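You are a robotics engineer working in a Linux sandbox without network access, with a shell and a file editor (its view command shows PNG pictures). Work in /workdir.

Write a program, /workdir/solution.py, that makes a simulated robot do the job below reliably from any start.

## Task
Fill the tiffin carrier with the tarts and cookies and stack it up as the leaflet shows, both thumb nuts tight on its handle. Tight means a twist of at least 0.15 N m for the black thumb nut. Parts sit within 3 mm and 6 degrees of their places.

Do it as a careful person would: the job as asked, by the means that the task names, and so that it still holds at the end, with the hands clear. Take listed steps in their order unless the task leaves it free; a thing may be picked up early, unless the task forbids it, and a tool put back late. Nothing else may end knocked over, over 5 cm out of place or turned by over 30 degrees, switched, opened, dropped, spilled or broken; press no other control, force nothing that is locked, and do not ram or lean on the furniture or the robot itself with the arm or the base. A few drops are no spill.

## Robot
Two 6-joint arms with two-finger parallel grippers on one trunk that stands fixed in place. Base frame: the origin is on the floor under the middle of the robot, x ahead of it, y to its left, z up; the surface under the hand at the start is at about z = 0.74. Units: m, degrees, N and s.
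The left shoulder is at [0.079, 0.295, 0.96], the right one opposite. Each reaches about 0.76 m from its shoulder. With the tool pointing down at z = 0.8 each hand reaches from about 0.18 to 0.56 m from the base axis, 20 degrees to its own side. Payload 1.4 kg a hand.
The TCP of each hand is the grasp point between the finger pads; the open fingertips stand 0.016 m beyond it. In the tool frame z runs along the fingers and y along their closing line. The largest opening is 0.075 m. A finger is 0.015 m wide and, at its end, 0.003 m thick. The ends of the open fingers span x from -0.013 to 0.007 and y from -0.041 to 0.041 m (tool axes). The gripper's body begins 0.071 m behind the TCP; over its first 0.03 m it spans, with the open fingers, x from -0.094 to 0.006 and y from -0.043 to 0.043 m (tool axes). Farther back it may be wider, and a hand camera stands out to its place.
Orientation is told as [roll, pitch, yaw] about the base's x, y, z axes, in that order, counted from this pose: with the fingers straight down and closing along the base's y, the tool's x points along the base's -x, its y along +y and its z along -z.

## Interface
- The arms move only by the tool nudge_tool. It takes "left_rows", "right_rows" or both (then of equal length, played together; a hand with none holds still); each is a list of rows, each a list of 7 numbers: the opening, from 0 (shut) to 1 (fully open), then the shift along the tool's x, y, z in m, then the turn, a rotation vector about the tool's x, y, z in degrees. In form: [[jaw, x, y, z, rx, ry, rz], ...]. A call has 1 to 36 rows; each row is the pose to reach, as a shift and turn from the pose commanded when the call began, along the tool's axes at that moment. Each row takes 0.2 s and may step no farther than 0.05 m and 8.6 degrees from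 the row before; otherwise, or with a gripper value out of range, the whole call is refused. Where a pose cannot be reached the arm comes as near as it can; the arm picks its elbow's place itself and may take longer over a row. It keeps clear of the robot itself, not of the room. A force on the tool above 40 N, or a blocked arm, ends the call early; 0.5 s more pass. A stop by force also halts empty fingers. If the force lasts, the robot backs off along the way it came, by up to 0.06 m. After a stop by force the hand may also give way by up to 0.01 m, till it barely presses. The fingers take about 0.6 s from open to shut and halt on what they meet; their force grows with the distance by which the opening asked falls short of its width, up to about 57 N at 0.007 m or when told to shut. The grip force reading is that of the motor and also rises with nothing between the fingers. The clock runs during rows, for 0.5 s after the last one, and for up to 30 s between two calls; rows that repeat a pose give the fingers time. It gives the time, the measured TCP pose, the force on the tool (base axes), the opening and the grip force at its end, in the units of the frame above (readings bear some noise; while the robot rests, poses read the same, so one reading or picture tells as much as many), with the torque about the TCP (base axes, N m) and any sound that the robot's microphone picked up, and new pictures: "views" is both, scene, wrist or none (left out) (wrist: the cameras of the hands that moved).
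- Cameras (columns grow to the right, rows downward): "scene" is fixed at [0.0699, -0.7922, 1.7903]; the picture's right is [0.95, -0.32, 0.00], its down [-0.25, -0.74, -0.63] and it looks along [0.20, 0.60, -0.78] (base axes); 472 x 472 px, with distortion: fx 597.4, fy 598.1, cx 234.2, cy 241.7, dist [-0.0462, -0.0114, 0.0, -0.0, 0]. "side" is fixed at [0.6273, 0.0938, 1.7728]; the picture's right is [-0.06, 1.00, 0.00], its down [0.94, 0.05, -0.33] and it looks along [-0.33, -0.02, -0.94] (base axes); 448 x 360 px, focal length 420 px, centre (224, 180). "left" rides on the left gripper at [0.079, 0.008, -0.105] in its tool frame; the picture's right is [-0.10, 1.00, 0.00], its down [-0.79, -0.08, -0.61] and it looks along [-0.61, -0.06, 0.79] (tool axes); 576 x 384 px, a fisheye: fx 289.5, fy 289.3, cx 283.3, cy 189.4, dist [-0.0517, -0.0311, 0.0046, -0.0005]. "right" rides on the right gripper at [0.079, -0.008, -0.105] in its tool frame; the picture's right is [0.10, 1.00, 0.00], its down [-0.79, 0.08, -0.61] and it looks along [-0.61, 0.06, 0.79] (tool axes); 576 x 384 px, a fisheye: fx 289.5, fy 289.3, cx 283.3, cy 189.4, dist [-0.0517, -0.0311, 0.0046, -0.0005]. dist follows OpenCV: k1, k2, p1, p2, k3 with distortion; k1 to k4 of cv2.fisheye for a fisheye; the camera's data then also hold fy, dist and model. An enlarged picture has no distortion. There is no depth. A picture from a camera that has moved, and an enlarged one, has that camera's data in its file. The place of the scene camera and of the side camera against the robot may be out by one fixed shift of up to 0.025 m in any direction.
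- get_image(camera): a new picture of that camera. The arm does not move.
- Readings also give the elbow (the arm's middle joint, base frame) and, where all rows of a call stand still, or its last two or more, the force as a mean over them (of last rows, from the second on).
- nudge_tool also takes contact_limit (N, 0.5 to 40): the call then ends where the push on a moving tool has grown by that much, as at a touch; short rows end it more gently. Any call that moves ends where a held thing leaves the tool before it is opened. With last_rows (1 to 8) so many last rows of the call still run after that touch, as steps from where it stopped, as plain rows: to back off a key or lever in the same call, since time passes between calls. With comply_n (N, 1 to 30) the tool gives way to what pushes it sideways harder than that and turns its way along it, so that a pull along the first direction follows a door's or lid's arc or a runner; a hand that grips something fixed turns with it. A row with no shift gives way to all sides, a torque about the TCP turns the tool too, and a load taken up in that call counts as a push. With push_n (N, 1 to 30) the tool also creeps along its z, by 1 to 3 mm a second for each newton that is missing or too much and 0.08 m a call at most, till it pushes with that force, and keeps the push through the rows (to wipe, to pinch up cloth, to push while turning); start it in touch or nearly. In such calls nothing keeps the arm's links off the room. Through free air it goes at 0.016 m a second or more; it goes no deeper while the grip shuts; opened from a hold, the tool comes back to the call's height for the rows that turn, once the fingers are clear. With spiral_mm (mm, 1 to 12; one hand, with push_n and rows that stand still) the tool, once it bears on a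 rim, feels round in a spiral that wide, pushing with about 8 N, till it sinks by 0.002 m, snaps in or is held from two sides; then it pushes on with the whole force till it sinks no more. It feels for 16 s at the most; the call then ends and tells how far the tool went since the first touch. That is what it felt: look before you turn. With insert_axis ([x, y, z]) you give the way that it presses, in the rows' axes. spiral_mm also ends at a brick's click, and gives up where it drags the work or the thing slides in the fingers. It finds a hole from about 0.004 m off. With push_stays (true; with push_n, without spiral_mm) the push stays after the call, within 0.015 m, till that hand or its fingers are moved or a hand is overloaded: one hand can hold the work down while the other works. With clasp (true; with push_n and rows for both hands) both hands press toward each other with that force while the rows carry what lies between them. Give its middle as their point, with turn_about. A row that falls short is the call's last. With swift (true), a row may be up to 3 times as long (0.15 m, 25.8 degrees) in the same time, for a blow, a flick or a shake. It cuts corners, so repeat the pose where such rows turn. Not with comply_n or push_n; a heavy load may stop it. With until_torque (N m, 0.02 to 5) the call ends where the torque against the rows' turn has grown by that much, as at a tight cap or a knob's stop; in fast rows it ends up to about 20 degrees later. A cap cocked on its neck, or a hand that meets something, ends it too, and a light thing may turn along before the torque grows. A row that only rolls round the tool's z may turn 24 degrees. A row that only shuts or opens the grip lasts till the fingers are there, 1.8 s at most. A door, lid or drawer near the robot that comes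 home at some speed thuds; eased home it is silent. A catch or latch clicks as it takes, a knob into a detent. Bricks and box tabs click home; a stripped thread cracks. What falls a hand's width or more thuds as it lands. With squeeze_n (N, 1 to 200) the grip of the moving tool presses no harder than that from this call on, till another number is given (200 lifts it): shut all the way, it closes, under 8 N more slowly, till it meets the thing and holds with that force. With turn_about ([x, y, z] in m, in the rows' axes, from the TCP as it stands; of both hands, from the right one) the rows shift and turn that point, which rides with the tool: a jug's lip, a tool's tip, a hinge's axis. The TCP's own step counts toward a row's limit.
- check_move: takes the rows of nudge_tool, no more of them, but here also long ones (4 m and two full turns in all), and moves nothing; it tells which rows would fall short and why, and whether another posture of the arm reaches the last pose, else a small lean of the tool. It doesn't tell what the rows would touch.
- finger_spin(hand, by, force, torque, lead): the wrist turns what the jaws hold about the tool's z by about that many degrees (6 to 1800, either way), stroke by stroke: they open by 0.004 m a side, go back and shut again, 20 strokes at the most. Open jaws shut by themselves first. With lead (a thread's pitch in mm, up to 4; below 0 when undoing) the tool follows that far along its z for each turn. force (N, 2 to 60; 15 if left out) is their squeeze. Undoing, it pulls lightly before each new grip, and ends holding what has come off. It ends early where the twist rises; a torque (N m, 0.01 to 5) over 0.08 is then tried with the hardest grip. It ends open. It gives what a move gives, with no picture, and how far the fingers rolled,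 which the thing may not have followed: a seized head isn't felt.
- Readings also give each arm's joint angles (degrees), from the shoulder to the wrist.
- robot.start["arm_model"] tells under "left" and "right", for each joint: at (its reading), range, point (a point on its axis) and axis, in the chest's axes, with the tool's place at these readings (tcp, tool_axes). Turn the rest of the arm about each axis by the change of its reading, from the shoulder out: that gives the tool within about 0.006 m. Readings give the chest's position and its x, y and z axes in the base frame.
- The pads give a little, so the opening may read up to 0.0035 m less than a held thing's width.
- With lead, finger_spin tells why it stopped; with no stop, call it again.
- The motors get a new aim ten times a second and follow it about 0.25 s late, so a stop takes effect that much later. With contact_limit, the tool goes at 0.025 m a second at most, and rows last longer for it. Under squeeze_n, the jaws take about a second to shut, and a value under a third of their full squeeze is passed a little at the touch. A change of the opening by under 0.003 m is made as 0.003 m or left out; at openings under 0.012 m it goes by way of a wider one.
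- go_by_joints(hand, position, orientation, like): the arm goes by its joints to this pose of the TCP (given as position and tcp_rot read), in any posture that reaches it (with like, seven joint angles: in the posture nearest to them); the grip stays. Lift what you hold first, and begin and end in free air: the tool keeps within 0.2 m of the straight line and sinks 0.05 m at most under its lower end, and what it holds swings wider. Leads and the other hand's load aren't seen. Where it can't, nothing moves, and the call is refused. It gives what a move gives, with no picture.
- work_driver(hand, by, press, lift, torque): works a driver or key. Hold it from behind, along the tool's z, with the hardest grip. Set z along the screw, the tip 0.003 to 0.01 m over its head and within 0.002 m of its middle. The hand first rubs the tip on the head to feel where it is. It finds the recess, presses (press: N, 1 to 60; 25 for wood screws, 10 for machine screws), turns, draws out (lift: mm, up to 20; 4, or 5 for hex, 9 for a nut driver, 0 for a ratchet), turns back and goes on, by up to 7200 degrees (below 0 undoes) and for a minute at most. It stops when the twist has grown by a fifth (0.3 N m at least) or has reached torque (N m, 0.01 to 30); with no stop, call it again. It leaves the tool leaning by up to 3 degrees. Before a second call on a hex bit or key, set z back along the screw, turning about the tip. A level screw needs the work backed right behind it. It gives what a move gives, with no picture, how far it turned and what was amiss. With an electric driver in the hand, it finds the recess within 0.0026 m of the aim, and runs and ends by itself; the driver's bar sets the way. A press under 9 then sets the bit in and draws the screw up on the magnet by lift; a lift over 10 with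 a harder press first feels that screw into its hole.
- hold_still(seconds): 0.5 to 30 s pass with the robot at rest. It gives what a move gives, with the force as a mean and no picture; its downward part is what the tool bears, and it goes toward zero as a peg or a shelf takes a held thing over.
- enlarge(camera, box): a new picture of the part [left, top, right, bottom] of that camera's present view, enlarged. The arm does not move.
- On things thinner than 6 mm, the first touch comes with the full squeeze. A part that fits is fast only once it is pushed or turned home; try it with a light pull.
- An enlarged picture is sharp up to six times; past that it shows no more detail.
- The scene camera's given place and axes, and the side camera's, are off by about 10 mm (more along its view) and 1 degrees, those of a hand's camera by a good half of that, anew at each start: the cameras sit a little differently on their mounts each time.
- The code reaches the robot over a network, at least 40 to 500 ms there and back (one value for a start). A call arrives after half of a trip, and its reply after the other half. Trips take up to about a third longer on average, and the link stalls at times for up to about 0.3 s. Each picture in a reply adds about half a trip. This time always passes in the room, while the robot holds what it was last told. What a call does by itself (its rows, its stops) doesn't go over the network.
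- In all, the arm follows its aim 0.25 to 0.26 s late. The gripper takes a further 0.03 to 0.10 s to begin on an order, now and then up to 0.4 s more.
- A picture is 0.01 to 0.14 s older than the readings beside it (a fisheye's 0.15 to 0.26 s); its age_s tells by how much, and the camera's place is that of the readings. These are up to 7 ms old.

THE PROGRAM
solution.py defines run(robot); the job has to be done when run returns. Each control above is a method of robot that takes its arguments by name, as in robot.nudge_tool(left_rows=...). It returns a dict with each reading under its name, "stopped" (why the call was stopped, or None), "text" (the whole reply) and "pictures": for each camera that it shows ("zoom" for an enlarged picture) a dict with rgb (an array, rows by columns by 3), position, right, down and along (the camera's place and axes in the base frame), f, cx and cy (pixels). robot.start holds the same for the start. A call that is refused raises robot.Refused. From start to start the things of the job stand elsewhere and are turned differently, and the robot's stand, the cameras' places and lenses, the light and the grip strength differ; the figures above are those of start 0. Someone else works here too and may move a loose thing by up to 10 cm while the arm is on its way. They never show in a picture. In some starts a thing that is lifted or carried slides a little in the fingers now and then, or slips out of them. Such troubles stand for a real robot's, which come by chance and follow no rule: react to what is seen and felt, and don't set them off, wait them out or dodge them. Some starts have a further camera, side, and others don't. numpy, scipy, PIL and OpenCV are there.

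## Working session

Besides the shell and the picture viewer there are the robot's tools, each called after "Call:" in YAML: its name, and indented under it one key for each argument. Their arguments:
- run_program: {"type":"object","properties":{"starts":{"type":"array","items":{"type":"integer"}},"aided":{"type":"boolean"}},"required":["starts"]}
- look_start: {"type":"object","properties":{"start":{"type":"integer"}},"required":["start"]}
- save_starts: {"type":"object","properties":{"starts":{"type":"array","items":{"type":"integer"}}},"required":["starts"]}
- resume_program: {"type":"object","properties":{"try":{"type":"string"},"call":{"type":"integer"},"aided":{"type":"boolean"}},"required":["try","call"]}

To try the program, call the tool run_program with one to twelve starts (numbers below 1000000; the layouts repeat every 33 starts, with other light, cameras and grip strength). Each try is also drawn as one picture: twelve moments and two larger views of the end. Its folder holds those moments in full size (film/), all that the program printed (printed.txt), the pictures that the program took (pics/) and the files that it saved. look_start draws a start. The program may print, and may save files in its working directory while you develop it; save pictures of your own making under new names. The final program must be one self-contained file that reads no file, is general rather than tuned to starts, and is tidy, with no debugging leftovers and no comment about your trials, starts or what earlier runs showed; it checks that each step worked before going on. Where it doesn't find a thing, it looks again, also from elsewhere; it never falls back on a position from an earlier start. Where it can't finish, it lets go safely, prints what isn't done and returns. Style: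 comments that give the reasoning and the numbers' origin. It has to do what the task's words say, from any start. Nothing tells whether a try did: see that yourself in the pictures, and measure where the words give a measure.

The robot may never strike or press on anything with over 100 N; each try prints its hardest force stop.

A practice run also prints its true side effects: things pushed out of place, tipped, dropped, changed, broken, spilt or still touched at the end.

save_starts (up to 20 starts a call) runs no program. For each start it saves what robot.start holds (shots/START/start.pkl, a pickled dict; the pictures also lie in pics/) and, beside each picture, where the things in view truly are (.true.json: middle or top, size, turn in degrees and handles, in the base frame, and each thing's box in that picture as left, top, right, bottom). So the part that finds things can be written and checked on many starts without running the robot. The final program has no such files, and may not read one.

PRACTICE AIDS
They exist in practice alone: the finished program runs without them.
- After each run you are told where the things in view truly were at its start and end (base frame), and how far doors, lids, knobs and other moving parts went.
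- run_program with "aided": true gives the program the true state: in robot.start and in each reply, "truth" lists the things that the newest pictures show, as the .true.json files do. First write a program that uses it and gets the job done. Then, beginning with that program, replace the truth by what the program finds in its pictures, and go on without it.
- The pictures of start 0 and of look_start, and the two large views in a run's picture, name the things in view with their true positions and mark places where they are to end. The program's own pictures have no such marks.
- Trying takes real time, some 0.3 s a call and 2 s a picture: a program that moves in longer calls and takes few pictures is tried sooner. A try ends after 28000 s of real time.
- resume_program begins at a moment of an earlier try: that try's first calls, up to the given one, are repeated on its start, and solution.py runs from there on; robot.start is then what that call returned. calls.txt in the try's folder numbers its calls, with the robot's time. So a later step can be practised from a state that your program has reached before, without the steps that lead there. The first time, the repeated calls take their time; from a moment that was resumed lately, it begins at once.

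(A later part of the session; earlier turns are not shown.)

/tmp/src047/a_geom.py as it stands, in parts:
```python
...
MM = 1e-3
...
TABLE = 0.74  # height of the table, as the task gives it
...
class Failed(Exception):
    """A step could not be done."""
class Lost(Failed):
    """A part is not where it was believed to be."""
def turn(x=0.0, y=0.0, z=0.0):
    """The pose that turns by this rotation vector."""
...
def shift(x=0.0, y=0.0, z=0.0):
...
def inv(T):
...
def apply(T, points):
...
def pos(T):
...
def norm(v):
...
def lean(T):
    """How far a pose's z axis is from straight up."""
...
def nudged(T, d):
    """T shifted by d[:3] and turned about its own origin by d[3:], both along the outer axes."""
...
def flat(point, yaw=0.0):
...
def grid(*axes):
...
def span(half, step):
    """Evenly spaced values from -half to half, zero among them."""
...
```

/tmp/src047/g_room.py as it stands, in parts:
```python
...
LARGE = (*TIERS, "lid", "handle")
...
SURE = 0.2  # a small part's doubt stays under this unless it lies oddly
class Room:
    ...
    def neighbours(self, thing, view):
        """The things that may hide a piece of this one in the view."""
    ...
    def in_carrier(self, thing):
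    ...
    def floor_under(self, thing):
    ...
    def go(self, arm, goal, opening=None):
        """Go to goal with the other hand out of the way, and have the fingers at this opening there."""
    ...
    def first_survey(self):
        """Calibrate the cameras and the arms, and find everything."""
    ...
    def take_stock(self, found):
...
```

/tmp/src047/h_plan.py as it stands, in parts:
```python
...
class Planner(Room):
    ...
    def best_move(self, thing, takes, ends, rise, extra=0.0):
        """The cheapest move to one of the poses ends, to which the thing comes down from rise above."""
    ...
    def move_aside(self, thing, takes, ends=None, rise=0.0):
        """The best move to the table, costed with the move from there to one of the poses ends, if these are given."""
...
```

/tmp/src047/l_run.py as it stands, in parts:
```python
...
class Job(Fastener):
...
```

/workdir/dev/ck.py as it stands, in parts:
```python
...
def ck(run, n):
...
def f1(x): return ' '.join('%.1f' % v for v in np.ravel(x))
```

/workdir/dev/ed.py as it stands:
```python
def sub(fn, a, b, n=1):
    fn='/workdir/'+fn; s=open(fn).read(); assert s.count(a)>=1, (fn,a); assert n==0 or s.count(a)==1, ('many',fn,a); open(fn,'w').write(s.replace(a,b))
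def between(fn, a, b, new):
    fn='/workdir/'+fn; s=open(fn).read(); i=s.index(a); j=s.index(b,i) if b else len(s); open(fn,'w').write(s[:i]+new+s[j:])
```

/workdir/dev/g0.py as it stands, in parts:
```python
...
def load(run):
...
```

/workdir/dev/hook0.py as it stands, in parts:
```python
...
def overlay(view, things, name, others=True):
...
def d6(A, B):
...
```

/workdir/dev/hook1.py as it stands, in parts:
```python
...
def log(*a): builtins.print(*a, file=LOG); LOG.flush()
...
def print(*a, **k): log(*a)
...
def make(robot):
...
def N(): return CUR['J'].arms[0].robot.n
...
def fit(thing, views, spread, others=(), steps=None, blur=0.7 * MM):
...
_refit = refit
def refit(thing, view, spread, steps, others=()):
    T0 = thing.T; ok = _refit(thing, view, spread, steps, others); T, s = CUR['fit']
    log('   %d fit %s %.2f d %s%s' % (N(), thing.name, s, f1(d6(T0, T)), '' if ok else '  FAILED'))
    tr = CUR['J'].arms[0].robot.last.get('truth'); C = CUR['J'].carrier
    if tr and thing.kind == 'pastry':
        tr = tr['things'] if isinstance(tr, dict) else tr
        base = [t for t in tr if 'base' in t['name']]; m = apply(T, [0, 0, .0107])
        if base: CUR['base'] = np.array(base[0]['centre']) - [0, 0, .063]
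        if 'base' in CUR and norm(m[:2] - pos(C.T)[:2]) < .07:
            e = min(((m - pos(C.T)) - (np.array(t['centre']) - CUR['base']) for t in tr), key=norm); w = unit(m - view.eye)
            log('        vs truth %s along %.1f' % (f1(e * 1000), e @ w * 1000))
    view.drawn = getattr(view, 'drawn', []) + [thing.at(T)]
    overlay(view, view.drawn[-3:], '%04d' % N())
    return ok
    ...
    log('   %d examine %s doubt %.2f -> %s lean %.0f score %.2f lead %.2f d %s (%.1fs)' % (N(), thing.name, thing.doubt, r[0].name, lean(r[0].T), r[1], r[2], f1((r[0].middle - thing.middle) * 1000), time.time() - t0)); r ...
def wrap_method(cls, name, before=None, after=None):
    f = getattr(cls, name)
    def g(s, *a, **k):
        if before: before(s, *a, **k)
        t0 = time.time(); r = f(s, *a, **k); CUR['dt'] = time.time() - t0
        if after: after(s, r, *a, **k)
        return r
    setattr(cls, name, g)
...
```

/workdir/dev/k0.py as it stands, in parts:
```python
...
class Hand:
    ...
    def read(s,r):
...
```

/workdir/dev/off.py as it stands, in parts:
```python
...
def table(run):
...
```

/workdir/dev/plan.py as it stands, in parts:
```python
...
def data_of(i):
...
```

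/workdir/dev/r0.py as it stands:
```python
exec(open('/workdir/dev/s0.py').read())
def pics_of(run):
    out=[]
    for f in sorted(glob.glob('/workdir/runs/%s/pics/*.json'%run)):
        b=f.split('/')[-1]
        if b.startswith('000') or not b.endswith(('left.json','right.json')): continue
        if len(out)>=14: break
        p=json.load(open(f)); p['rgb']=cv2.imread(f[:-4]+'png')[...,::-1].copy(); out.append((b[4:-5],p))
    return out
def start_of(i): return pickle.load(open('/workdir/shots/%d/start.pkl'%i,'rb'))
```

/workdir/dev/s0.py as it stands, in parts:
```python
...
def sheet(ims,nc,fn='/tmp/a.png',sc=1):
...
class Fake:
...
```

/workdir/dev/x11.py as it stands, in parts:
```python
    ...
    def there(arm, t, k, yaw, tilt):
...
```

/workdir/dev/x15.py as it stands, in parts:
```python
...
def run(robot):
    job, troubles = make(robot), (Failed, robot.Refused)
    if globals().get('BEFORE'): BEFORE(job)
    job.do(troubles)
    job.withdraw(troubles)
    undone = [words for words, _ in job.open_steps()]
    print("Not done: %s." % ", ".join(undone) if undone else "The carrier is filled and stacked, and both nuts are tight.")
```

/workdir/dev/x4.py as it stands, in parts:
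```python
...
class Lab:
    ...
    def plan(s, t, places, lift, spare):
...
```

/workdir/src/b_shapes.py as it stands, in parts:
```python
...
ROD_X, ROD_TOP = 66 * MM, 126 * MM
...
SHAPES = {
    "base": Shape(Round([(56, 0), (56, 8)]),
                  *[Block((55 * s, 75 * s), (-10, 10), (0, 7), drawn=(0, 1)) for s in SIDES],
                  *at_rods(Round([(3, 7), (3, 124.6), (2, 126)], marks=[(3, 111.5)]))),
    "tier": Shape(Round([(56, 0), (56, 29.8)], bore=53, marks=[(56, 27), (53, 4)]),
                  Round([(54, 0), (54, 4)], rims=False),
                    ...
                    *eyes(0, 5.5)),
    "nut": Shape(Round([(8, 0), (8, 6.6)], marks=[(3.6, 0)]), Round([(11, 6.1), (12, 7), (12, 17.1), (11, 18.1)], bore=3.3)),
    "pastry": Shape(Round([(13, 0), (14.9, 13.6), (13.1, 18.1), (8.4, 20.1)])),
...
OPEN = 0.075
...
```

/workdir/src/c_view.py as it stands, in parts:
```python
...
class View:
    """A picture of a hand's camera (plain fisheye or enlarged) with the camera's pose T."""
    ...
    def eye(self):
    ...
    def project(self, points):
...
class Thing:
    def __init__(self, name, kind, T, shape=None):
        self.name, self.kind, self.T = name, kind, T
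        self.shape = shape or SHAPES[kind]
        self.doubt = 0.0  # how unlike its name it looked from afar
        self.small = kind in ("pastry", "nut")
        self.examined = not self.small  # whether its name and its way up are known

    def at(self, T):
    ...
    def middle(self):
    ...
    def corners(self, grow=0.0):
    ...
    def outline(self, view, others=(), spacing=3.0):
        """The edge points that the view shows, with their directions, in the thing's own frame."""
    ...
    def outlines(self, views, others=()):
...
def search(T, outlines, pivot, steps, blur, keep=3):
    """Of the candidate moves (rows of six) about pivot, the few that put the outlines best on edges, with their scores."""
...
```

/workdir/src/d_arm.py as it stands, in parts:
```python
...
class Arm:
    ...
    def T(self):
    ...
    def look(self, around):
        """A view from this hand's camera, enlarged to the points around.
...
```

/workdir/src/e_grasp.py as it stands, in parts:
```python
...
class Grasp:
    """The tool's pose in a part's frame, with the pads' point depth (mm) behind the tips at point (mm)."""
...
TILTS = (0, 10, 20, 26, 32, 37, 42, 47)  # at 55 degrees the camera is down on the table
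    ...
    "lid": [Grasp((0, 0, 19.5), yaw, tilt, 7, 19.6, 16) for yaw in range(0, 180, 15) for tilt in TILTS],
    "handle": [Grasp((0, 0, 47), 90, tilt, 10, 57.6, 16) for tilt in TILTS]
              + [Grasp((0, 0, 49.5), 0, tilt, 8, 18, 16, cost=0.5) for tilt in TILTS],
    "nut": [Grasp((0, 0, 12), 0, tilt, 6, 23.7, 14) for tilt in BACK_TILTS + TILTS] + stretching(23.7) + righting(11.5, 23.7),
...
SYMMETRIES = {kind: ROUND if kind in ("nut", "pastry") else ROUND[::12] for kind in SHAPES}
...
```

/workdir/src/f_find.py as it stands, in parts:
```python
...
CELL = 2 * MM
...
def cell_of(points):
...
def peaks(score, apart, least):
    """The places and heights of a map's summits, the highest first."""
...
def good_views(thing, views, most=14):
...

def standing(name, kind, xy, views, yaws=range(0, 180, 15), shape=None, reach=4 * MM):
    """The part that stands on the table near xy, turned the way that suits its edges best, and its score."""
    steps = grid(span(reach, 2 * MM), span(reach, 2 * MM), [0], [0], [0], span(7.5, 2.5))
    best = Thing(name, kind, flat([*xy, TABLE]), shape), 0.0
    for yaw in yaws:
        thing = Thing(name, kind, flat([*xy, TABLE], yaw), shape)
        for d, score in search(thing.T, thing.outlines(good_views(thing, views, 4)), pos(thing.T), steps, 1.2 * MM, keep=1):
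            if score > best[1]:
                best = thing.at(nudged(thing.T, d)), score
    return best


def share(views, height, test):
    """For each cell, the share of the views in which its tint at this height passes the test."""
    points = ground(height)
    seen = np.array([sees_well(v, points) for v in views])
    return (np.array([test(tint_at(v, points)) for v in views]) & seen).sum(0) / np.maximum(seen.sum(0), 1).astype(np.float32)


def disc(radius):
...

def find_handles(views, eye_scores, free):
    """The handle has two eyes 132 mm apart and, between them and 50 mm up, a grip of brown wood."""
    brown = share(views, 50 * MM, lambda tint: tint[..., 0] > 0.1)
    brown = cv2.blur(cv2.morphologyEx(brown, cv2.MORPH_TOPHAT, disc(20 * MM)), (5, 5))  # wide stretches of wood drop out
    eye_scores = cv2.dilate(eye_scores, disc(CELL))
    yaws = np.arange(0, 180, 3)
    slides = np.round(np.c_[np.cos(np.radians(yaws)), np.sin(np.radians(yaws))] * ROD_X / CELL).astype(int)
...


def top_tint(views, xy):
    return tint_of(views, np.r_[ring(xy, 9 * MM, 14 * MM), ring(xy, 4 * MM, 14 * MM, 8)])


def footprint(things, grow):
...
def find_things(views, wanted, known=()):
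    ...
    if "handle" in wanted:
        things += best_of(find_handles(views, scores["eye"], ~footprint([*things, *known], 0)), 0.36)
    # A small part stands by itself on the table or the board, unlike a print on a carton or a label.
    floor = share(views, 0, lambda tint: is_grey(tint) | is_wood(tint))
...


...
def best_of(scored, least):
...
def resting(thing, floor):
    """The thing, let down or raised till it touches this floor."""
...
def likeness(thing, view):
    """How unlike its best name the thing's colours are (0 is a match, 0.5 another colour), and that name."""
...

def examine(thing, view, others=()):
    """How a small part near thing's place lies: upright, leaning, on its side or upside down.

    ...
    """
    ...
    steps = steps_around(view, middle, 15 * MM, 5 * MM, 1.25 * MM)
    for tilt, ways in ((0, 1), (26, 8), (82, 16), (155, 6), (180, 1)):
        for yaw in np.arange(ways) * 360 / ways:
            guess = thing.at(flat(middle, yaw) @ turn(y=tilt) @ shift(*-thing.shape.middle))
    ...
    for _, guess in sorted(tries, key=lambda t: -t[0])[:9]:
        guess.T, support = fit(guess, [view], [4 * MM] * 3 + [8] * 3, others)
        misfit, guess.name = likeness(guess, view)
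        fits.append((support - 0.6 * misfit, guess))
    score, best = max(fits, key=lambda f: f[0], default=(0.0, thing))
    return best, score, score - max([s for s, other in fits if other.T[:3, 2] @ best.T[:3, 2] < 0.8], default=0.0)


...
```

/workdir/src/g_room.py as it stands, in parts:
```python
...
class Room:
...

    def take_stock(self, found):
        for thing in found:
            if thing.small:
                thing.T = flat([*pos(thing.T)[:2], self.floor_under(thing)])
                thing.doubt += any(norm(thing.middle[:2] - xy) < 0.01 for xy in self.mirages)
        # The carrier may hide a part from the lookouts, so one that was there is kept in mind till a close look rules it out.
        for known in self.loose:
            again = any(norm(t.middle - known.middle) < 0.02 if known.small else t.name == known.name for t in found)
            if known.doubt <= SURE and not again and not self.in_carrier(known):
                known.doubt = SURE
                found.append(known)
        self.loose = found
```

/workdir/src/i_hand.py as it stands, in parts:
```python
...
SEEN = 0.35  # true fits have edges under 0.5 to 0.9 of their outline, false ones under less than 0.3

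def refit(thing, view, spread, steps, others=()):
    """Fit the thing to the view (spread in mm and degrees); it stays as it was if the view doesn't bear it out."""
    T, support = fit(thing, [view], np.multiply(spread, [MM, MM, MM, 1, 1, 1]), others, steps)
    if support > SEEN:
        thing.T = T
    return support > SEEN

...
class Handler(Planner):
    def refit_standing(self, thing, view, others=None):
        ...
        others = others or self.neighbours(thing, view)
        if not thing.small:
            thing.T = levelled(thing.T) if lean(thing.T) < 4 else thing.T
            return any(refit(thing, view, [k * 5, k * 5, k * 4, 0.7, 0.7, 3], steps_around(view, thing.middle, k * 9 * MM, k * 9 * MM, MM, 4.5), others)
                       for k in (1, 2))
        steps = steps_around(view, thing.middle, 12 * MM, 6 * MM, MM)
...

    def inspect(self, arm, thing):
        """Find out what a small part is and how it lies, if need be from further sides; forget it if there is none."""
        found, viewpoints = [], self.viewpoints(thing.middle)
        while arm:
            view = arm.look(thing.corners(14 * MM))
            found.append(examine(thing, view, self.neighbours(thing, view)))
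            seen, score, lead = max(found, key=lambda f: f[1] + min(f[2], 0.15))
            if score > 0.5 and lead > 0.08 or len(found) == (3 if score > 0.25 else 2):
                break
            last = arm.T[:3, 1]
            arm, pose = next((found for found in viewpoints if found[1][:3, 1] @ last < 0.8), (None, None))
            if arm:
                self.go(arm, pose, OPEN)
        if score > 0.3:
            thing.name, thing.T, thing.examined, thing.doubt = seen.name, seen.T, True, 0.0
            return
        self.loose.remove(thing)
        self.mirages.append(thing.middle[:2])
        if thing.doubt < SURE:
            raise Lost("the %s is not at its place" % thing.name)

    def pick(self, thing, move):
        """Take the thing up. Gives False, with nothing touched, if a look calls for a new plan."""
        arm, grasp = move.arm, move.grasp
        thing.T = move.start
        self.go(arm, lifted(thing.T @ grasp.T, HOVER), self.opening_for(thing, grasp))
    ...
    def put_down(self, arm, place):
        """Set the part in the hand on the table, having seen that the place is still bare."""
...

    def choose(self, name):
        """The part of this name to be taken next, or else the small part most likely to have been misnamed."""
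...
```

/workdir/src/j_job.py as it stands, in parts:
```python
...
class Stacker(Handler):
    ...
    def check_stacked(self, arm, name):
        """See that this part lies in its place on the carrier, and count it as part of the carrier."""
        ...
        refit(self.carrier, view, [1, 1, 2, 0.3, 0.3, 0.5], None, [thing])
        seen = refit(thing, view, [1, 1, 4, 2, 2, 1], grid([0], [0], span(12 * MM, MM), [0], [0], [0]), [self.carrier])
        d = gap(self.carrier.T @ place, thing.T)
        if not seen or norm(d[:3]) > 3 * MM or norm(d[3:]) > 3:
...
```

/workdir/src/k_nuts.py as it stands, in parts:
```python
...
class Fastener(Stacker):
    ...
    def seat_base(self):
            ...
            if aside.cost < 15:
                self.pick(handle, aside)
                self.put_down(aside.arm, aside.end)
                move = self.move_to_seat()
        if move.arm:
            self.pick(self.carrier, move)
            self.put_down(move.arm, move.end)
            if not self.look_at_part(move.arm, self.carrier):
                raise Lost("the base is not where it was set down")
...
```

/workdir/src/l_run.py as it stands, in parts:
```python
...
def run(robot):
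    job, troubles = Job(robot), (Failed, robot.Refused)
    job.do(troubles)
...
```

View /tmp/a.png

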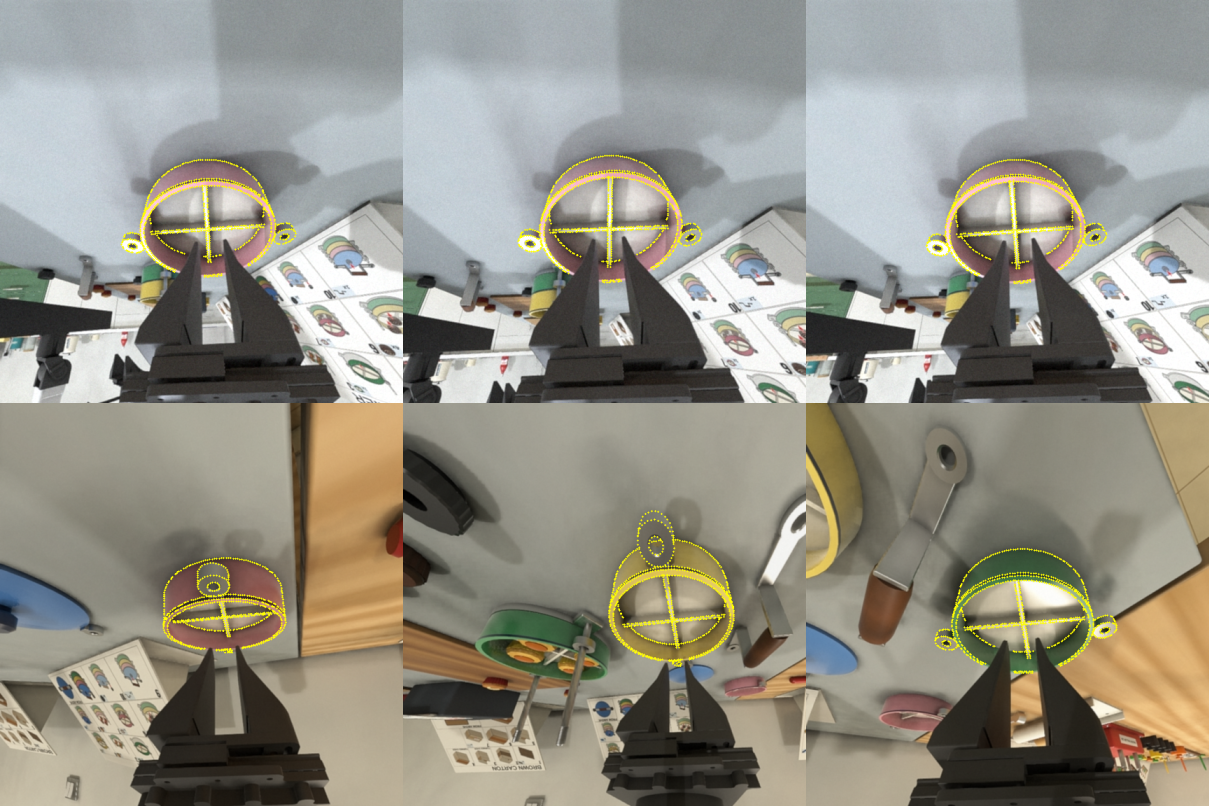

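```bash
cd /workdir; python - <<'E'
exec(open('dev/ed.py').read())
sub('src/c_view.py','self.examined = not self.small  # whether its name and its way up are known','self.examined = not self.small and kind != "tier"  # whether its name and the way it lies are sure')
between('src/f_find.py','def standing(','def share(','''def standing(name, kind, xy, views, yaws=range(0, 180, 15), shape=None, reach=4 * MM, posture=np.eye(4)):
    """The part that stands on the table near xy, turned the way that suits its edges best, and its score."""
    steps = grid(span(reach, 2 * MM), span(reach, 2 * MM), [0], [0], [0], span(7.5, 2.5))
    best = Thing(name, kind, flat([*xy, TABLE]), shape), 0.0
    for yaw in yaws:
        thing = Thing(name, kind, flat([*xy, TABLE], yaw) @ posture, shape)
        for d, score in search(thing.T, thing.outlines(good_views(thing, views, 4)), pos(thing.T), steps, 1.2 * MM, keep=1):
            if score > best[1]:
                best = thing.at(nudged(thing.T, d)), score
    return best


''')
between('src/f_find.py','def find_handles(','def top_tint','''def brown_spots(views, height):
    """For each cell, how much it is like a small patch of brown at this height; wide stretches of wood drop out."""
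    brown = share(views, height, lambda tint: tint[..., 0] > 0.1)
    return cv2.blur(cv2.morphologyEx(brown, cv2.MORPH_TOPHAT, disc(20 * MM)), (5, 5))


def find_handles(views, eye_scores, free):
    """The handle has two eyes 132 mm apart and, between them and 50 mm up, a grip of brown wood."""
    eye_scores = cv2.dilate(eye_scores, disc(CELL))
    yaws = np.arange(0, 180, 3)
    slides = np.round(np.c_[np.cos(np.radians(yaws)), np.sin(np.radians(yaws))] * ROD_X / CELL).astype(int)
    best, yaw_at = np.zeros((2, *free.shape))
    for yaw, d in zip(yaws, slides):
        both = np.roll(eye_scores, d, (0, 1)) * np.roll(eye_scores, -d, (0, 1))
        best, yaw_at = np.maximum(best, both), np.where(both > best, yaw, yaw_at)
    return [standing("handle", "handle", xy, views, [yaw_at[cell_of(xy)]])
            for xy, _ in peaks(np.sqrt(best) * brown_spots(views, 50 * MM) * free, 20 * MM, 0.1)[:12]]


def find_fallen_handles(views, free):
    """On its side, the handle has its grip 9 mm over the table."""
    lying = shift(z=9 * MM) @ turn(x=90) @ shift(z=-49.5 * MM)
    return [standing("handle", "handle", xy, views, range(0, 360, 15), reach=10 * MM, posture=lying)
            for xy, _ in peaks(cv2.blur(brown_spots(views, 9 * MM), (19, 19)) * free, 40 * MM, 0.2)[:8]]


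''')
sub('src/f_find.py','''        things += best_of(find_handles(views, scores["eye"], ~footprint([*things, *known], 0)), 0.36)
''','''        free = ~footprint([*things, *known], 0)
        upright = find_handles(views, scores["eye"], free)
        things += best_of(upright, 0.44) or best_of(upright + find_fallen_handles(views, free), 0.36)
''')
sub('src/e_grasp.py','''    "handle": [Grasp((0, 0, 47), 90, tilt, 10, 57.6, 16) for tilt in TILTS]
''','''    # A handle that lies on its side is taken from the way of its grip; turned up, it has the hand leaning back.
    "handle": [Grasp((0, 0, 47), 90, tilt, 10, 57.6, 16) for tilt in TILTS]
              + [Grasp((0, 0, 47), 90, tilt, 4, 57.6, 16, cost=8) for tilt in (-42, -50, -58)]
''')
between('src/g_room.py','    def take_stock(',None,'''    def take_stock(self, found):
        for thing in found:
            thing.doubt += any(norm(thing.middle[:2] - xy) < 0.01 for xy in self.mirages)
            if thing.small:
                thing.T = flat([*pos(thing.T)[:2], self.floor_under(thing)])
        # The carrier may hide a part from the lookouts, so one that was there is kept in mind till a close look rules it out.
        for known in self.loose:
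            again = any(norm(t.middle - known.middle) < (0.02 if known.small else 0.2 * (t.name == known.name)) for t in found)
            if known.doubt <= SURE and not again and not self.in_carrier(known):
                known.doubt = SURE
                found.append(known)
        self.loose = found


''')
between('src/i_hand.py','    def inspect(','    def pick(','''    def inspect(self, arm, thing):
        """Find out what a part is and how it lies, if need be from further sides; forget it if there is none."""
        found, viewpoints = [], self.viewpoints(thing.middle)
        judge, least = (examine, 0.3) if thing.small else (examine_large, 0.45)
        while arm:
            view = arm.look(thing.corners(14 * MM))
            found.append(judge(thing, view, self.neighbours(thing, view)))
            seen, score, lead = max(found, key=lambda f: f[1] + min(f[2], 0.15))
            if score > 0.5 and lead > 0.08 or len(found) == (3 if score > least - 0.05 else 2):
                break
            last = arm.T[:3, 1]
            arm, pose = next((found for found in viewpoints if found[1][:3, 1] @ last < 0.8), (None, None))
            if arm:
                self.go(arm, pose, OPEN)
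        if score > least:
            # One that seems sunk into the table has been taken for farther off than it is.
            seen = max(seen, resting(seen, TABLE - 2 * MM), key=lambda t: t.T[2, 3])
            thing.name, thing.T, thing.examined, thing.doubt = seen.name, seen.T, True, 0.0
            return
        self.loose.remove(thing)
        self.mirages.append(thing.middle[:2])
        if thing.doubt < SURE:
            raise Lost("the %s is not at its place" % thing.name)

''')
sub('src/i_hand.py','''                if not thing.small:
                    self.loose = [t for t in self.loose if t is not thing]
                    raise Lost("the %s is not at its place" % thing.name)
''','')
between('src/i_hand.py','    def choose(',None,'''    def set_aside(self, thing, move):
        """Make a move from one place on the table to another."""
        if not self.pick(thing, move):
            thing.examined = True
            raise Lost("the %s is not at its place" % thing.name)
        self.put_down(move.arm, move.end)

    def choose(self, name, awkward=()):
        """The part of this name to be taken next, or else the small part most likely to have been misnamed."""
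        named = [t for t in self.loose if t.name == name]
        if named:
            return min(named, key=lambda t: (not self.in_carrier(t), t in awkward, not t.examined, t.doubt))
        doubtful = [t for t in self.loose if t.small and not t.examined and t.doubt > SURE / 2 and name not in LARGE]
        if not doubtful:
            raise Lost("no %s is to be seen" % name)
        return max(doubtful, key=lambda t: t.doubt)

    def next_move(self, thing, places, rise):
        """The next move of a part on its way to one of these places in the carrier, and whether that gets it there."""
        if self.in_carrier(thing):
            places = sorted(places, key=lambda place: norm(pos(self.carrier.T @ place) - pos(thing.T)))[:1]
        takes = self.takes(thing, thing.T)
        ends = np.concatenate([self.carrier.T @ place @ SYMMETRIES[thing.kind] for place in places])
        direct = self.best_move(thing, takes, ends, rise)
        if not thing.examined and takes:
            return direct if direct.arm else takes[0], False
        if direct.cost > 17 + 20 * self.in_carrier(thing):  # two easy moves and the trouble of the second cost about that much
            aside = self.move_aside(thing, takes, ends, rise)
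            if aside.cost + 7 < direct.cost:
                return aside, False
        return direct, True

    def make_room(self, thing):
        """The nearest loose part that may be in the way of a hand going for the thing, and a move that takes it away."""
        for other in sorted(self.loose, key=lambda t: norm(t.middle - thing.middle))[1:]:
            if norm(other.middle - thing.middle) < 0.15 and other.doubt < SURE:
                move = self.move_aside(other, self.takes(other, other.T))
                if move.arm:
                    return other, move
        raise Failed("no hand can bring the %s to its place" % thing.name)

    def fetch(self, name, places, rise):
        """Take up a part of this name so that it can go to one of these places in the carrier; gives the arm and the place."""
        awkward = []
        for _ in range(16):
            thing, carrier = self.choose(name, awkward), self.carrier.T
            move, last = self.next_move(thing, places, rise)
            if not move.arm and thing.doubt >= SURE:
                self.loose.remove(thing)
                continue
            if not move.arm and thing not in awkward:
                awkward.append(thing)  # taking the others first may clear the way to it
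                continue
            if not move.arm:
                (thing, move), last = self.make_room(thing), False
            if self.pick(thing, move):
                if last:
                    return move.arm, inv(carrier) @ move.end
                self.put_down(move.arm, move.end)
        raise Failed("the %s could not be taken" % name)


''')
sub('src/k_nuts.py','''                self.pick(handle, aside)
                self.put_down(aside.arm, aside.end)
''','''                self.set_aside(handle, aside)
''')
sub('src/k_nuts.py','''            self.pick(self.carrier, move)
            self.put_down(move.arm, move.end)
''','''            self.set_aside(self.carrier, move)
''')
sub('src/j_job.py','''        self.loose.remove(thing)
        self.check_stacked(arm, name)''','''        self.loose = [t for t in self.loose if t.name != name]
        self.check_stacked(arm, name)''')
sub('src/j_job.py','''        seen = refit(thing, view, [1, 1, 4, 2, 2, 1], grid([0], [0], span(12 * MM, MM), [0], [0], [0]), [self.carrier])
''','''        # The tier under it lends some of its edges to a part that isn't there, so the bar is higher than elsewhere.
        seen = refit(thing, view, [1, 1, 4, 2, 2, 1], grid([0], [0], span(12 * MM, MM), [0], [0], [0]), [self.carrier], 0.46)
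''')
sub('src/i_hand.py','def refit(thing, view, spread, steps, others=()):','def refit(thing, view, spread, steps, others=(), least=SEEN):')
sub('src/i_hand.py','''    if support > SEEN:
        thing.T = T
    return support > SEEN''','''    if support > least:
        thing.T = T
    return support > least''')
sub('src/l_run.py','job, troubles = Job(robot), (Failed, robot.Refused)','''job = Job(robot)
    troubles = Failed, robot.Refused, ValueError, IndexError  # the last two come of pictures that show nothing to go by''')
sub('dev/hook1.py','def refit(thing, view, spread, steps, others=()):','def refit(thing, view, spread, steps, others=(), least=SEEN):')
sub('dev/hook1.py','_refit(thing, view, spread, steps, others)','_refit(thing, view, spread, steps, others, least)')
sub('dev/hook1.py','def wrap_method(','''_examine_large = examine_large
def examine_large(thing, view, others=()):
    r = _examine_large(thing, view, others); overlay(view, [r[0]], '%04d' % N())
    log('   %d examine %s lean %.0f score %.2f lead %.2f d %s' % (N(), thing.name, lean(r[0].T), r[1], r[2], f1(d6(thing.T, r[0].T)))); return r
def wrap_method(''')
sub('dev/hook1.py','job, troubles = make(robot), (Failed, robot.Refused)','job, troubles = make(robot), (Failed, robot.Refused, ValueError, IndexError)')
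E
cat > /tmp/t3.py <<'E'
exec(open('/workdir/dev/ck.py').read())
def drawn(view, things):
    im=view.rgb.copy()
    for t in things:
        X,_=t.outline(view)
        for u in view.project(apply(t.T,X))[::2]: cv2.circle(im,tuple(np.round(u).astype(int)),1,(255,255,0),-1)
    return im
def ex(f):
    thing,d,others,r=pickle.load(open(f,'rb')); v=View.__new__(View); v.__dict__=d; v.log=np.log(v.rgb.astype(np.float32)+14); thing.shape=SHAPES[thing.kind]; return thing,v,others,r
ims=[]
for f in sorted(glob.glob('runs/047_start*/e_*.pkl')):
    if int(f.split('e_')[1][:4])<850: continue
    t,v,o,r=ex(f)
    if t.kind!='nut': continue
    s,sc,lead=examine(t,v,o)
    print(f[14:24],'old lean %.0f %.2f %.2f z %.1f'%(lean(r[0].T),r[1],r[2],r[0].T[2,3]*1000-740),'new lean %.0f %.2f %.2f z %.1f'%(lean(s.T),sc,lead,(resting(s,TABLE).T[2,3]-s.T[2,3])*-1000))
    if '104' in f and 'e_12' in f: ims.append(drawn(v,[s]))
sheet(ims[:4],4,sc=.55)
E
OMP_NUM_THREADS=1 python /tmp/t3.py
```

```text
101/e_0926 old lean 1 0.65 0.15 z 5.1 new lean 0 0.80 0.36 z 4.4
101/e_1135 old lean 0 0.70 0.18 z 3.8 new lean 0 0.81 0.28 z 2.8
101/e_1202 old lean 1 0.64 0.17 z 8.9 new lean 0 0.74 0.28 z 8.1
102/e_1692 old lean 0 0.63 0.16 z 1.6 new lean 1 0.72 0.26 z 0.9
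102/e_1734 old lean 1 0.68 0.20 z 4.5 new lean 0 0.80 0.33 z 3.4
103/e_0977 old lean 0 0.71 0.20 z 2.0 new lean 1 0.78 0.26 z 1.0
103/e_1037 old lean 1 0.70 0.21 z 1.1 new lean 1 0.74 0.25 z 0.9
104/e_1158 old lean 1 0.71 0.20 z 0.5 new lean 1 0.80 0.28 z -0.5
104/e_1198 old lean 0 0.74 0.21 z -0.4 new lean 0 0.71 0.23 z -1.1
104/e_1281 old lean 1 0.69 0.02 z -6.7 new lean 180 0.67 0.02 z -1.5
104/e_1286 old lean 1 0.71 0.07 z -6.3 new lean 1 0.63 0.07 z -8.5
104/e_1291 old lean 6 0.67 0.03 z -7.6 new lean 1 0.72 0.04 z -8.1
104/e_1342 old lean 1 0.69 0.01 z -6.4 new lean 180 0.67 0.01 z -1.5
104/e_1347 old lean 1 0.70 0.05 z -6.1 new lean 179 0.58 0.09 z -2.2
104/e_1352 old lean 179 0.66 0.01 z 17.1 new lean 0 0.71 0.03 z -8.1
104/e_1396 old lean 1 0.70 0.03 z -6.3 new lean 180 0.67 0.02 z -0.8
104/e_1401 old lean 1 0.71 0.06 z -6.3 new lean 4 0.61 0.07 z -9.0
104/e_1406 old lean 179 0.67 0.03 z 16.9 new lean 0 0.71 0.02 z -8.2
104/e_1458 old lean 1 0.72 0.04 z -6.0 new lean 180 0.68 0.00 z -1.0
104/e_1463 old lean 0 0.69 0.07 z -6.1 new lean 1 0.60 0.04 z -8.6
104/e_1468 old lean 6 0.67 0.00 z -7.9 new lean 0 0.72 0.02 z -8.3
104/e_1522 old lean 1 0.71 0.02 z -6.4 new lean 180 0.68 0.01 z -0.8
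104/e_1527 old lean 1 0.72 0.21 z -6.2 new lean 1 0.59 0.00 z -8.3
104/e_1572 old lean 1 0.72 0.04 z -7.0 new lean 180 0.67 0.01 z -1.2
104/e_1577 old lean 1 0.71 0.10 z -6.1 new lean 0 0.61 0.07 z -8.2
104/e_1630 old lean 1 0.70 0.02 z -6.3 new lean 180 0.66 0.07 z -0.1
104/e_1635 old lean 1 0.70 0.04 z -6.2 new lean 180 0.59 0.01 z -2.7
104/e_1640 old lean 6 0.67 0.00 z -7.7 new lean 0 0.70 0.02 z -8.1
107/e_1110 old lean 2 0.69 0.24 z 5.9 new lean 1 0.75 0.35 z 6.3
107/e_1177 old lean 1 0.70 0.22 z 1.8 new lean 1 0.76 0.30 z 1.4
111/e_1299 old lean 1 0.65 0.23 z 3.9 new lean 0 0.74 0.33 z 3.2
111/e_1337 old lean 0 0.62 0.23 z 3.4 new lean 0 0.74 0.38 z 2.6
111/e_1495 old lean 1 0.71 0.24 z 5.5 new lean 1 0.85 0.40 z 4.6
111/e_1679 old lean 1 0.68 0.23 z 5.7 new lean 1 0.84 0.41 z 4.5
111/e_1862 old lean 4 0.72 0.13 z 6.2 new lean 1 0.85 0.38 z 4.5
111/e_2077 old lean 3 0.69 0.26 z 6.1 new lean 1 0.86 0.41 z 4.6
111/e_2282 old lean 1 0.69 0.24 z 5.6 new lean 1 0.84 0.38 z 4.5
111/e_2489 old lean 1 0.71 0.24 z 5.5 new lean 1 0.85 0.39 z 4.6
111/e_2697 old lean 1 0.69 0.20 z 5.7 new lean 1 0.85 0.40 z 5.1
116/e_1528 old lean 6 0.79 0.42 z 2.8 new lean 1 0.72 0.25 z 1.8
116/e_1576 old lean 2 0.69 0.21 z 5.2 new lean 0 0.78 0.37 z 3.4
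122/e_0949 old lean 0 0.71 0.21 z 0.0 new lean 1 0.76 0.26 z -0.7
122/e_0994 old lean 1 0.73 0.40 z 4.2 new lean 14 0.66 0.31 z 0.3
125/e_0960 old lean 1 0.75 0.23 z 4.1 new lean 1 0.76 0.25 z 3.6
125/e_0999 old lean 1 0.81 0.38 z 2.3 new lean 4 0.66 0.21 z 0.1Traceback (most recent call last):
  File "<stdin>", line 190, in <module>
  File "<string>", line 2, in sub
AssertionError: ('/workdir/dev/hook1.py', 'job, troubles = make(robot), (Failed, robot.Refused)')
```

View /tmp/a.png

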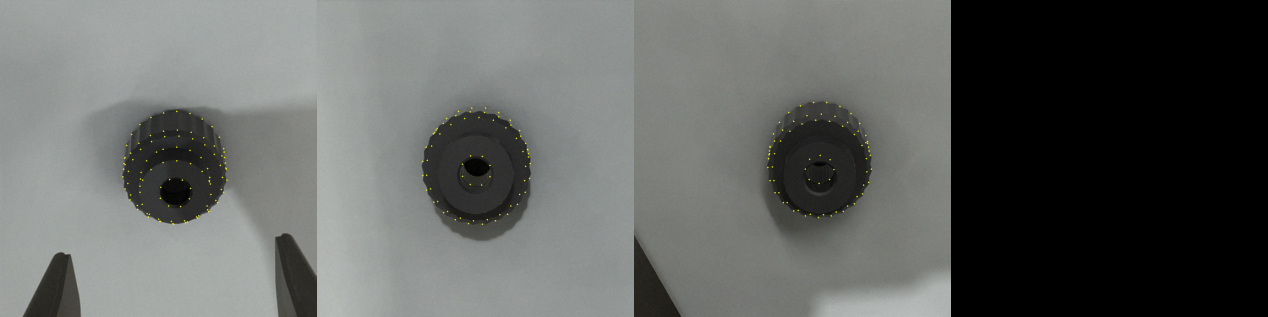

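```bash
cd /workdir; python - <<'E'
exec(open('dev/ed.py').read())
s=open('dev/hook1.py').read(); print(s.count('def examine_large'), [l for l in s.split('\n') if 'troubles =' in l])
E
cat > /tmp/t4.py <<'E'
exec(open('/tmp/t3.py').read().split('ims=[]')[0])
ims=[];raw=[]
for f in ('122/e_0994','125/e_0999','116/e_1528','104/e_1198'):
    t,v,o,r=ex('runs/047_start%s_0.pkl'%f); s,sc,lead=examine(t,v,o)
    g=(255*np.clip(v.rgb/160.,0,1)**.7).astype(np.uint8); c=v.project(s.middle).astype(int); h=130
    cr=lambda im: cv2.resize(im[max(c[1]-h,0):c[1]+h,max(c[0]-h,0):c[0]+h],(330,330))
    raw.append(cr(g)); v.rgb=g; ims.append(cr(drawn(v,[s])))
sheet(raw+ims,4)
E
OMP_NUM_THREADS=1 python /tmp/t4.py
```

```text
1 []
```

View /tmp/a.png

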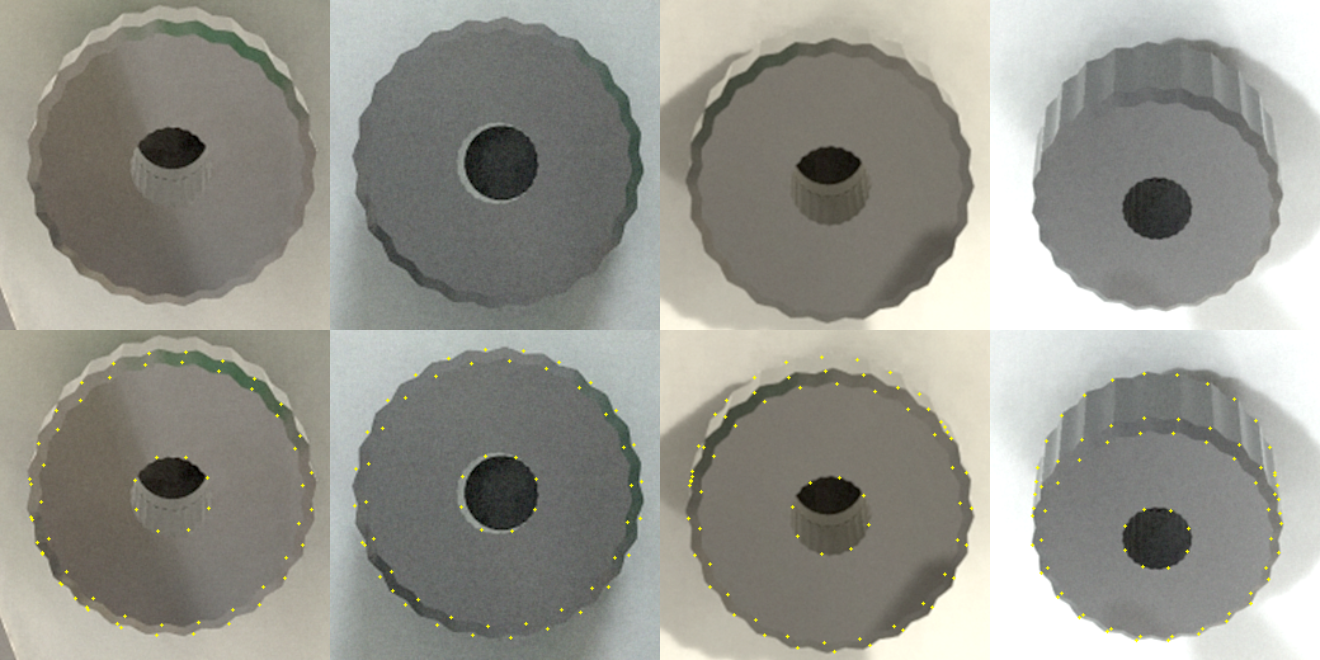

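```bash
cd /workdir; python - <<'E'
exec(open('dev/ed.py').read())
sub('src/b_shapes.py','(12, 7), (12, 17.1)','(11.9, 7), (11.9, 17.1)')
sub('src/f_find.py','''    for tilt, ways in ((0, 1), (26, 8), (82, 16), (155, 6), (180, 1)):
''','''    postures, play = POSTURES[thing.kind]
    for tilt, ways in postures:
''')
sub('src/f_find.py','''        guess.T, support = fit(guess, [view], [4 * MM] * 3 + [8] * 3, others)
        misfit, guess.name = likeness(guess, view)
        fits.append((support - 0.6 * misfit, guess))
''','''        guess.T, support = fit(guess, [view], [4 * MM] * 3 + [play, play, 8], others)
        misfit, guess.name = likeness(guess, view)
        sunk = resting(guess, TABLE - 4 * MM).T[2, 3] - guess.T[2, 3]  # deeper than the arm's errors explain
        fits.append((support - 0.6 * misfit - 0.03 * max(sunk / MM, 0), guess))
''')
sub('src/f_find.py','''def examine(thing''','''# How a small part may lie: its tilts, each with the number of ways round to try, and how far off them it may be.
POSTURES = {"pastry": (((0, 1), (26, 8), (82, 16), (155, 6), (180, 1)), 8), "nut": (((0, 1), (90, 16), (180, 1)), 1.5)}


def examine(thing''')
sub('dev/hook1.py','troubles = make(robot), (Failed, robot.Refused)','troubles = make(robot), (Failed, robot.Refused, ValueError, IndexError)') if 'troubles = make' in open('dev/hook1.py').read() else print('nope')
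E
tail -8 dev/hook1.py; cat dev/x15.py; grep -c "def examine_large" dev/hook1.py
cat > /tmp/t5.py <<'E'
exec(open('/tmp/t3.py').read().split('ims=[]')[0])
Z=[];N=[]
for f in sorted(glob.glob('runs/047_start*/e_*.pkl')):
    t,v,o,r=ex(f)
    if r[1]>.4 and t.kind=='pastry':
        z=(r[0].T[2,3]-resting(r[0],TABLE).T[2,3])*1000; Z.append(z)
        if z<-3: print(f[14:24],r[0].name,'lean %.0f %.2f z %.1f'%(lean(r[0].T),r[1],z))
    if t.kind=='nut':
        s,sc,lead=examine(t,v,o); N.append('%s:%.0f/%.2f/%.2f'%(f[14:17],lean(s.T),sc,lead))
print(np.percentile(Z,[1,5,50,95,99])); print(' '.join(N))
E
OMP_NUM_THREADS=1 python /tmp/t5.py
```

```text
nope
wrap_method(Job, 'stroke_poses', None, lambda s, r, a, m: CUR.__setitem__('stroke', '%s %s .. %s' % (a.side, yt(r[0]), yt(r[-1]))))
wrap_method(Job, 'straddle', None, lambda s, r, a, *m: log('    stroke', CUR['stroke']))
_tw = Job.twist
def twist(arm): r = _tw(arm); log('      twist %s %.3f w %.1f %s F %s' % (arm.side, r, arm.width * 1000, yt(arm.T), f1(arm.reply[arm.side + '_ft_force']))); return r
Job.twist = staticmethod(twist)
wrap_method(Room, 'take_stock', None, lambda s, r, f: log(' stock', f1(p6(s.carrier.T)[[0, 1, 5]]), '; '.join('%s %s %.2f' % (t.name, f1(pos(t.T) * 1000), t.doubt) for t in s.loose)))
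wrap_method(Handler, 'let_go', lambda s, a: a.load.kind == 'pastry' and s.in_carrier(a.load) and log('      SET %s %s %s' % (a.load.name, f1(pos(inv(s.carrier.T) @ a.load.T) * 1000), yt(a.T))))
wrap_method(Job, 'put_in', None, lambda s, r, *a: s.filling and log('      AFTER', f1(pos(s.filling[-1]) * 1000)))
for _n in ('put_in', 'stack', 'review', 'start_nut', 'run_down', 'seat_base', 'first_survey', 'recover', 'tighten'):
    wrap_method(Job, _n, (lambda n: lambda s, *a, **k: (checkpoint(s) if n != 'first_survey' else 0, log('=====', n, [x for x in a if isinstance(x, str)], N())))(_n))
wrap_method(Job, 'review', None, lambda s, r, *a: log('   filling', ' | '.join(f1(pos(T) * 1000) for T in s.filling), ' off:', ' | '.join(f1(pos(inv(s.carrier.T) @ t.T) * 1000) for t in s.loose if s.in_carrier(t))))
def print(*a, **k):
    log(*a)
    if str(a[0]).startswith(('Setback', 'Not done', 'The carrier')): _print(N(), *a)
def run(robot):
    job, troubles = make(robot), (Failed, robot.Refused)
    if globals().get('BEFORE'): BEFORE(job)
    job.do(troubles)
    job.withdraw(troubles)
    undone = [words for words, _ in job.open_steps()]
    print("Not done: %s." % ", ".join(undone) if undone else "The carrier is filled and stacked, and both nuts are tight.")
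1
[-1.25  0.72 13.9  76.93 77.89]
101:0/0.79/0.31 101:0/0.79/0.27 101:0/0.72/0.30 102:0/0.72/0.25 102:0/0.79/0.33 103:0/0.78/0.29 103:1/0.74/0.27 104:0/0.78/0.27 104:0/0.74/0.24 104:180/0.68/0.11 104:180/0.57/0.07 104:180/0.69/0.07 104:180/0.69/0.08 104:180/0.59/0.10 104:180/0.69/0.08 104:180/0.68/0.06 104:180/0.56/0.06 104:180/0.69/0.08 104:180/0.68/0.07 104:180/0.59/0.10 104:180/0.70/0.11 104:180/0.69/0.10 104:180/0.59/0.09 104:180/0.69/0.07 104:180/0.56/0.06 104:180/0.67/0.10 104:180/0.60/0.11 104:180/0.69/0.09 107:0/0.74/0.34 107:1/0.75/0.31 111:0/0.73/0.33 111:0/0.75/0.35 111:1/0.85/0.34 111:1/0.84/0.33 111:1/0.85/0.35 111:1/0.86/0.35 111:1/0.85/0.33 111:1/0.85/0.34 111:1/0.85/0.34 116:0/0.69/0.39 116:0/0.78/0.26 122:0/0.75/0.28 122:0/0.69/0.40 125:1/0.77/0.28 125:0/0.67/0.22
```

```bash
cd /workdir; sed -i 's/(Failed, robot.Refused)/(Failed, robot.Refused, ValueError, IndexError)/' dev/x15.py; sed -n 31,70p dev/plan.py; ls /tmp/J*.pkl | wc -l
```

```text
    Handler.look_at_part = Handler.refit_load = Handler.refit_standing = Handler.look_at_carrier = lambda *a, **k: True; Room.neighbours = lambda *a: []; Arm.press = lambda *a: None; Stacker.look_at_work = lambda *a: None
    def inspect(s, arm, t):
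        real = [x for x in CUR['tr'] if x['name'] in NAMES and norm(t.middle[:2] - x['centre'][:2]) < .016]
        if real: t.name, t.doubt = NAMES[real[0]['name']], 0
        elif t.name != 'nut' or t.doubt > SURE: s.loose.remove(t); OUT.append('mirage')
        t.examined = True
    Handler.inspect = inspect
    pick = Handler.pick
    def pick2(s, t, m):
        CUR['w'] = m.grasp.width; ex = t.examined; p = pos(t.T)
        r = pick(s, t, m)
        if r: OUT.append('%s%s%s:%.0f' % (t.name[:2], m.arm.side[0].upper(), 't' + yt(m.end @ m.grasp.T).split()[-1] + 'e%.0f' % m.arm.angles_for(raised(m.end @ m.grasp.T, .03))[2] if m.end is not None and norm(pos(m.end)[:2] - pos(s.carrier.T)[:2]) < .07 and t.name != 'base' else '>', m.cost) + ('(%.0f,%.0f %s)' % (p[0] * 1000, p[1] * 1000, yt(m.start @ m.grasp.T)) if m.cost > 24 else ''))
        return r
    Handler.pick = pick2
    def put_down(s, arm, place):
        t = arm.load; s.go(arm, raised(place, HOVER) @ inv(arm.held)); arm.follow([place @ inv(arm.held)]); s.let_go(arm); t.T, t.examined = place, True
    Handler.put_down = put_down
    def thread(s, arm, place): s.go(arm, s.aim(arm, place, ROD_TOP - place[2, 3] + BERTH)); arm.follow([s.aim(arm, place, ROD_TOP - HOLES[arm.load.kind] - place[2, 3] - 4 * MM)])
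    Stacker.thread = thread
    def check(s, arm, name): s.stacked.append(name); s.carrier.shape, s.filling = stack_on(s.carrier.shape, KINDS[name], shift(z=LEVELS[name])), []
    Stacker.check_stacked = check
    def review(s): s.go_to_see(raised(s.carrier.T, LEVELS[s.stacked[-1]] + .015)); s.filled = len(s.stacked)
    Stacker.review = review
    Fastener.look_at_nut = lambda *a: True
    def fasten(s):
        for a in s.arms: s.park(a)
        for a in s.arms: s.straddle(a, 100, .5)
        OUT.append('stroke %s' % [STROKE_STEP * (len(best_stroke(a, s.carrier.T)) - 1) for a in s.arms]); s.tight = True
    Fastener.fasten = fasten
CUR = {}
if __name__ == '__main__':
    ids = [int(a) for a in sys.argv[1:]]; Js = [surveyed(i) for i in ids]; stub()
    for i, J in zip(ids, Js):
        for a in J.arms: a.snags = []
        OUT.clear(); t0 = time.time(); tr = CUR["tr"] = truth(i); errs = []
        for t in tr:
            n = NAMES.get(t['name']) or ('base' if 'base' in t['name'] else t['name'].split()[0]); c = [x for x in (J.carrier, *J.loose) if x.name == n]
            e = min([norm(x.middle[:2] - t['centre'][:2]) for x in c] + [9]) * 1000
            if e > 14: errs.append('%s missed' % n)
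        counts = [int(sum(t.name == n and t.doubt < SURE for t in J.loose)) for n in (*PASTRIES, 'nut', 'lid', 'handle')]
33
```

```bash
cd /workdir; python - <<'E'
exec(open('dev/ed.py').read())
sub('dev/plan.py',"        real = [x","        if not t.small: t.examined = True; return\n        real = [x")
sub('dev/plan.py',"        for a in J.arms: a.snags = []\n","        for a in J.arms: a.snags = []\n        for t in J.loose: t.shape = SHAPES[t.kind]\n")
E
(OMP_NUM_THREADS=1 SEAT=1 python dev/plan.py 1 27 32 11 17 8 > /tmp/plan1.txt 2>&1 &) ; cat > /tmp/t6.py <<'E'
exec(open('/workdir/dev/plan.py').read().split('OUT = []')[0])
_fh=find_handles
def find_handles(views,es,free):
    r=_fh(views,es,free); t0=time.time(); f=find_fallen_handles(views,free)
    print('up',sorted([round(float(s),2) for _,s in r])[::-1][:3],'fallen',sorted([round(float(s),2) for _,s in f])[::-1],'%.0fs'%(time.time()-t0),flush=True); return r
for i in (0,3,5,12,20):
    st,P=data_of(i); J=Job(Fake(st)); J.tour=lambda sway:[(J.arms[s=='right'],p) for s,p in P]; J.first_survey()
E
OMP_NUM_THREADS=1 python /tmp/t6.py; sleep 100; cat /tmp/plan1.txt | cut -c1-600
```

```text
up [0.49, 0.3, 0.25] fallen [0.36, 0.35, 0.34, 0.25, 0.24, 0.23, 0.22, 0.17] 4s
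up [0.48, 0.37, 0.3] fallen [0.49, 0.39, 0.37, 0.36, 0.31, 0.28, 0.27, 0.26] 2s
up [0.48, 0.38, 0.3] fallen [0.38, 0.36, 0.35, 0.32, 0.32, 0.28, 0.28, 0.21] 3s
up [0.46, 0.31, 0.3] fallen [0.47, 0.31, 0.31, 0.3, 0.28, 0.28, 0.23, 0.21] 4s
up [0.5, 0.32, 0.25] fallen [0.41, 0.36, 0.33, 0.27, 0.24, 0.23, 0.21, 0.16] 4s
1 [414. 101.]    aw 5->5 yaw 84 2s
27 [532. 139.] [420. 136.]   haL>:4 baL>:12 aw 34->10 yaw 90 2s
32 [468. -56.] [428.  -8.]   baR>:1 aw 31->0 yaw 105 2s
11 [444. -48.]    aw 3->3 yaw 89 1s
17 [539. -47.] [460. -16.]   haL>:5 baL>:3 aw 17->2 yaw 70 2s
8 [538.  44.] [460.  40.] [4, 3, 4, 2, 1, 1]  haR>:1 baL>:4 aw 16->3 yaw 90 2s
```

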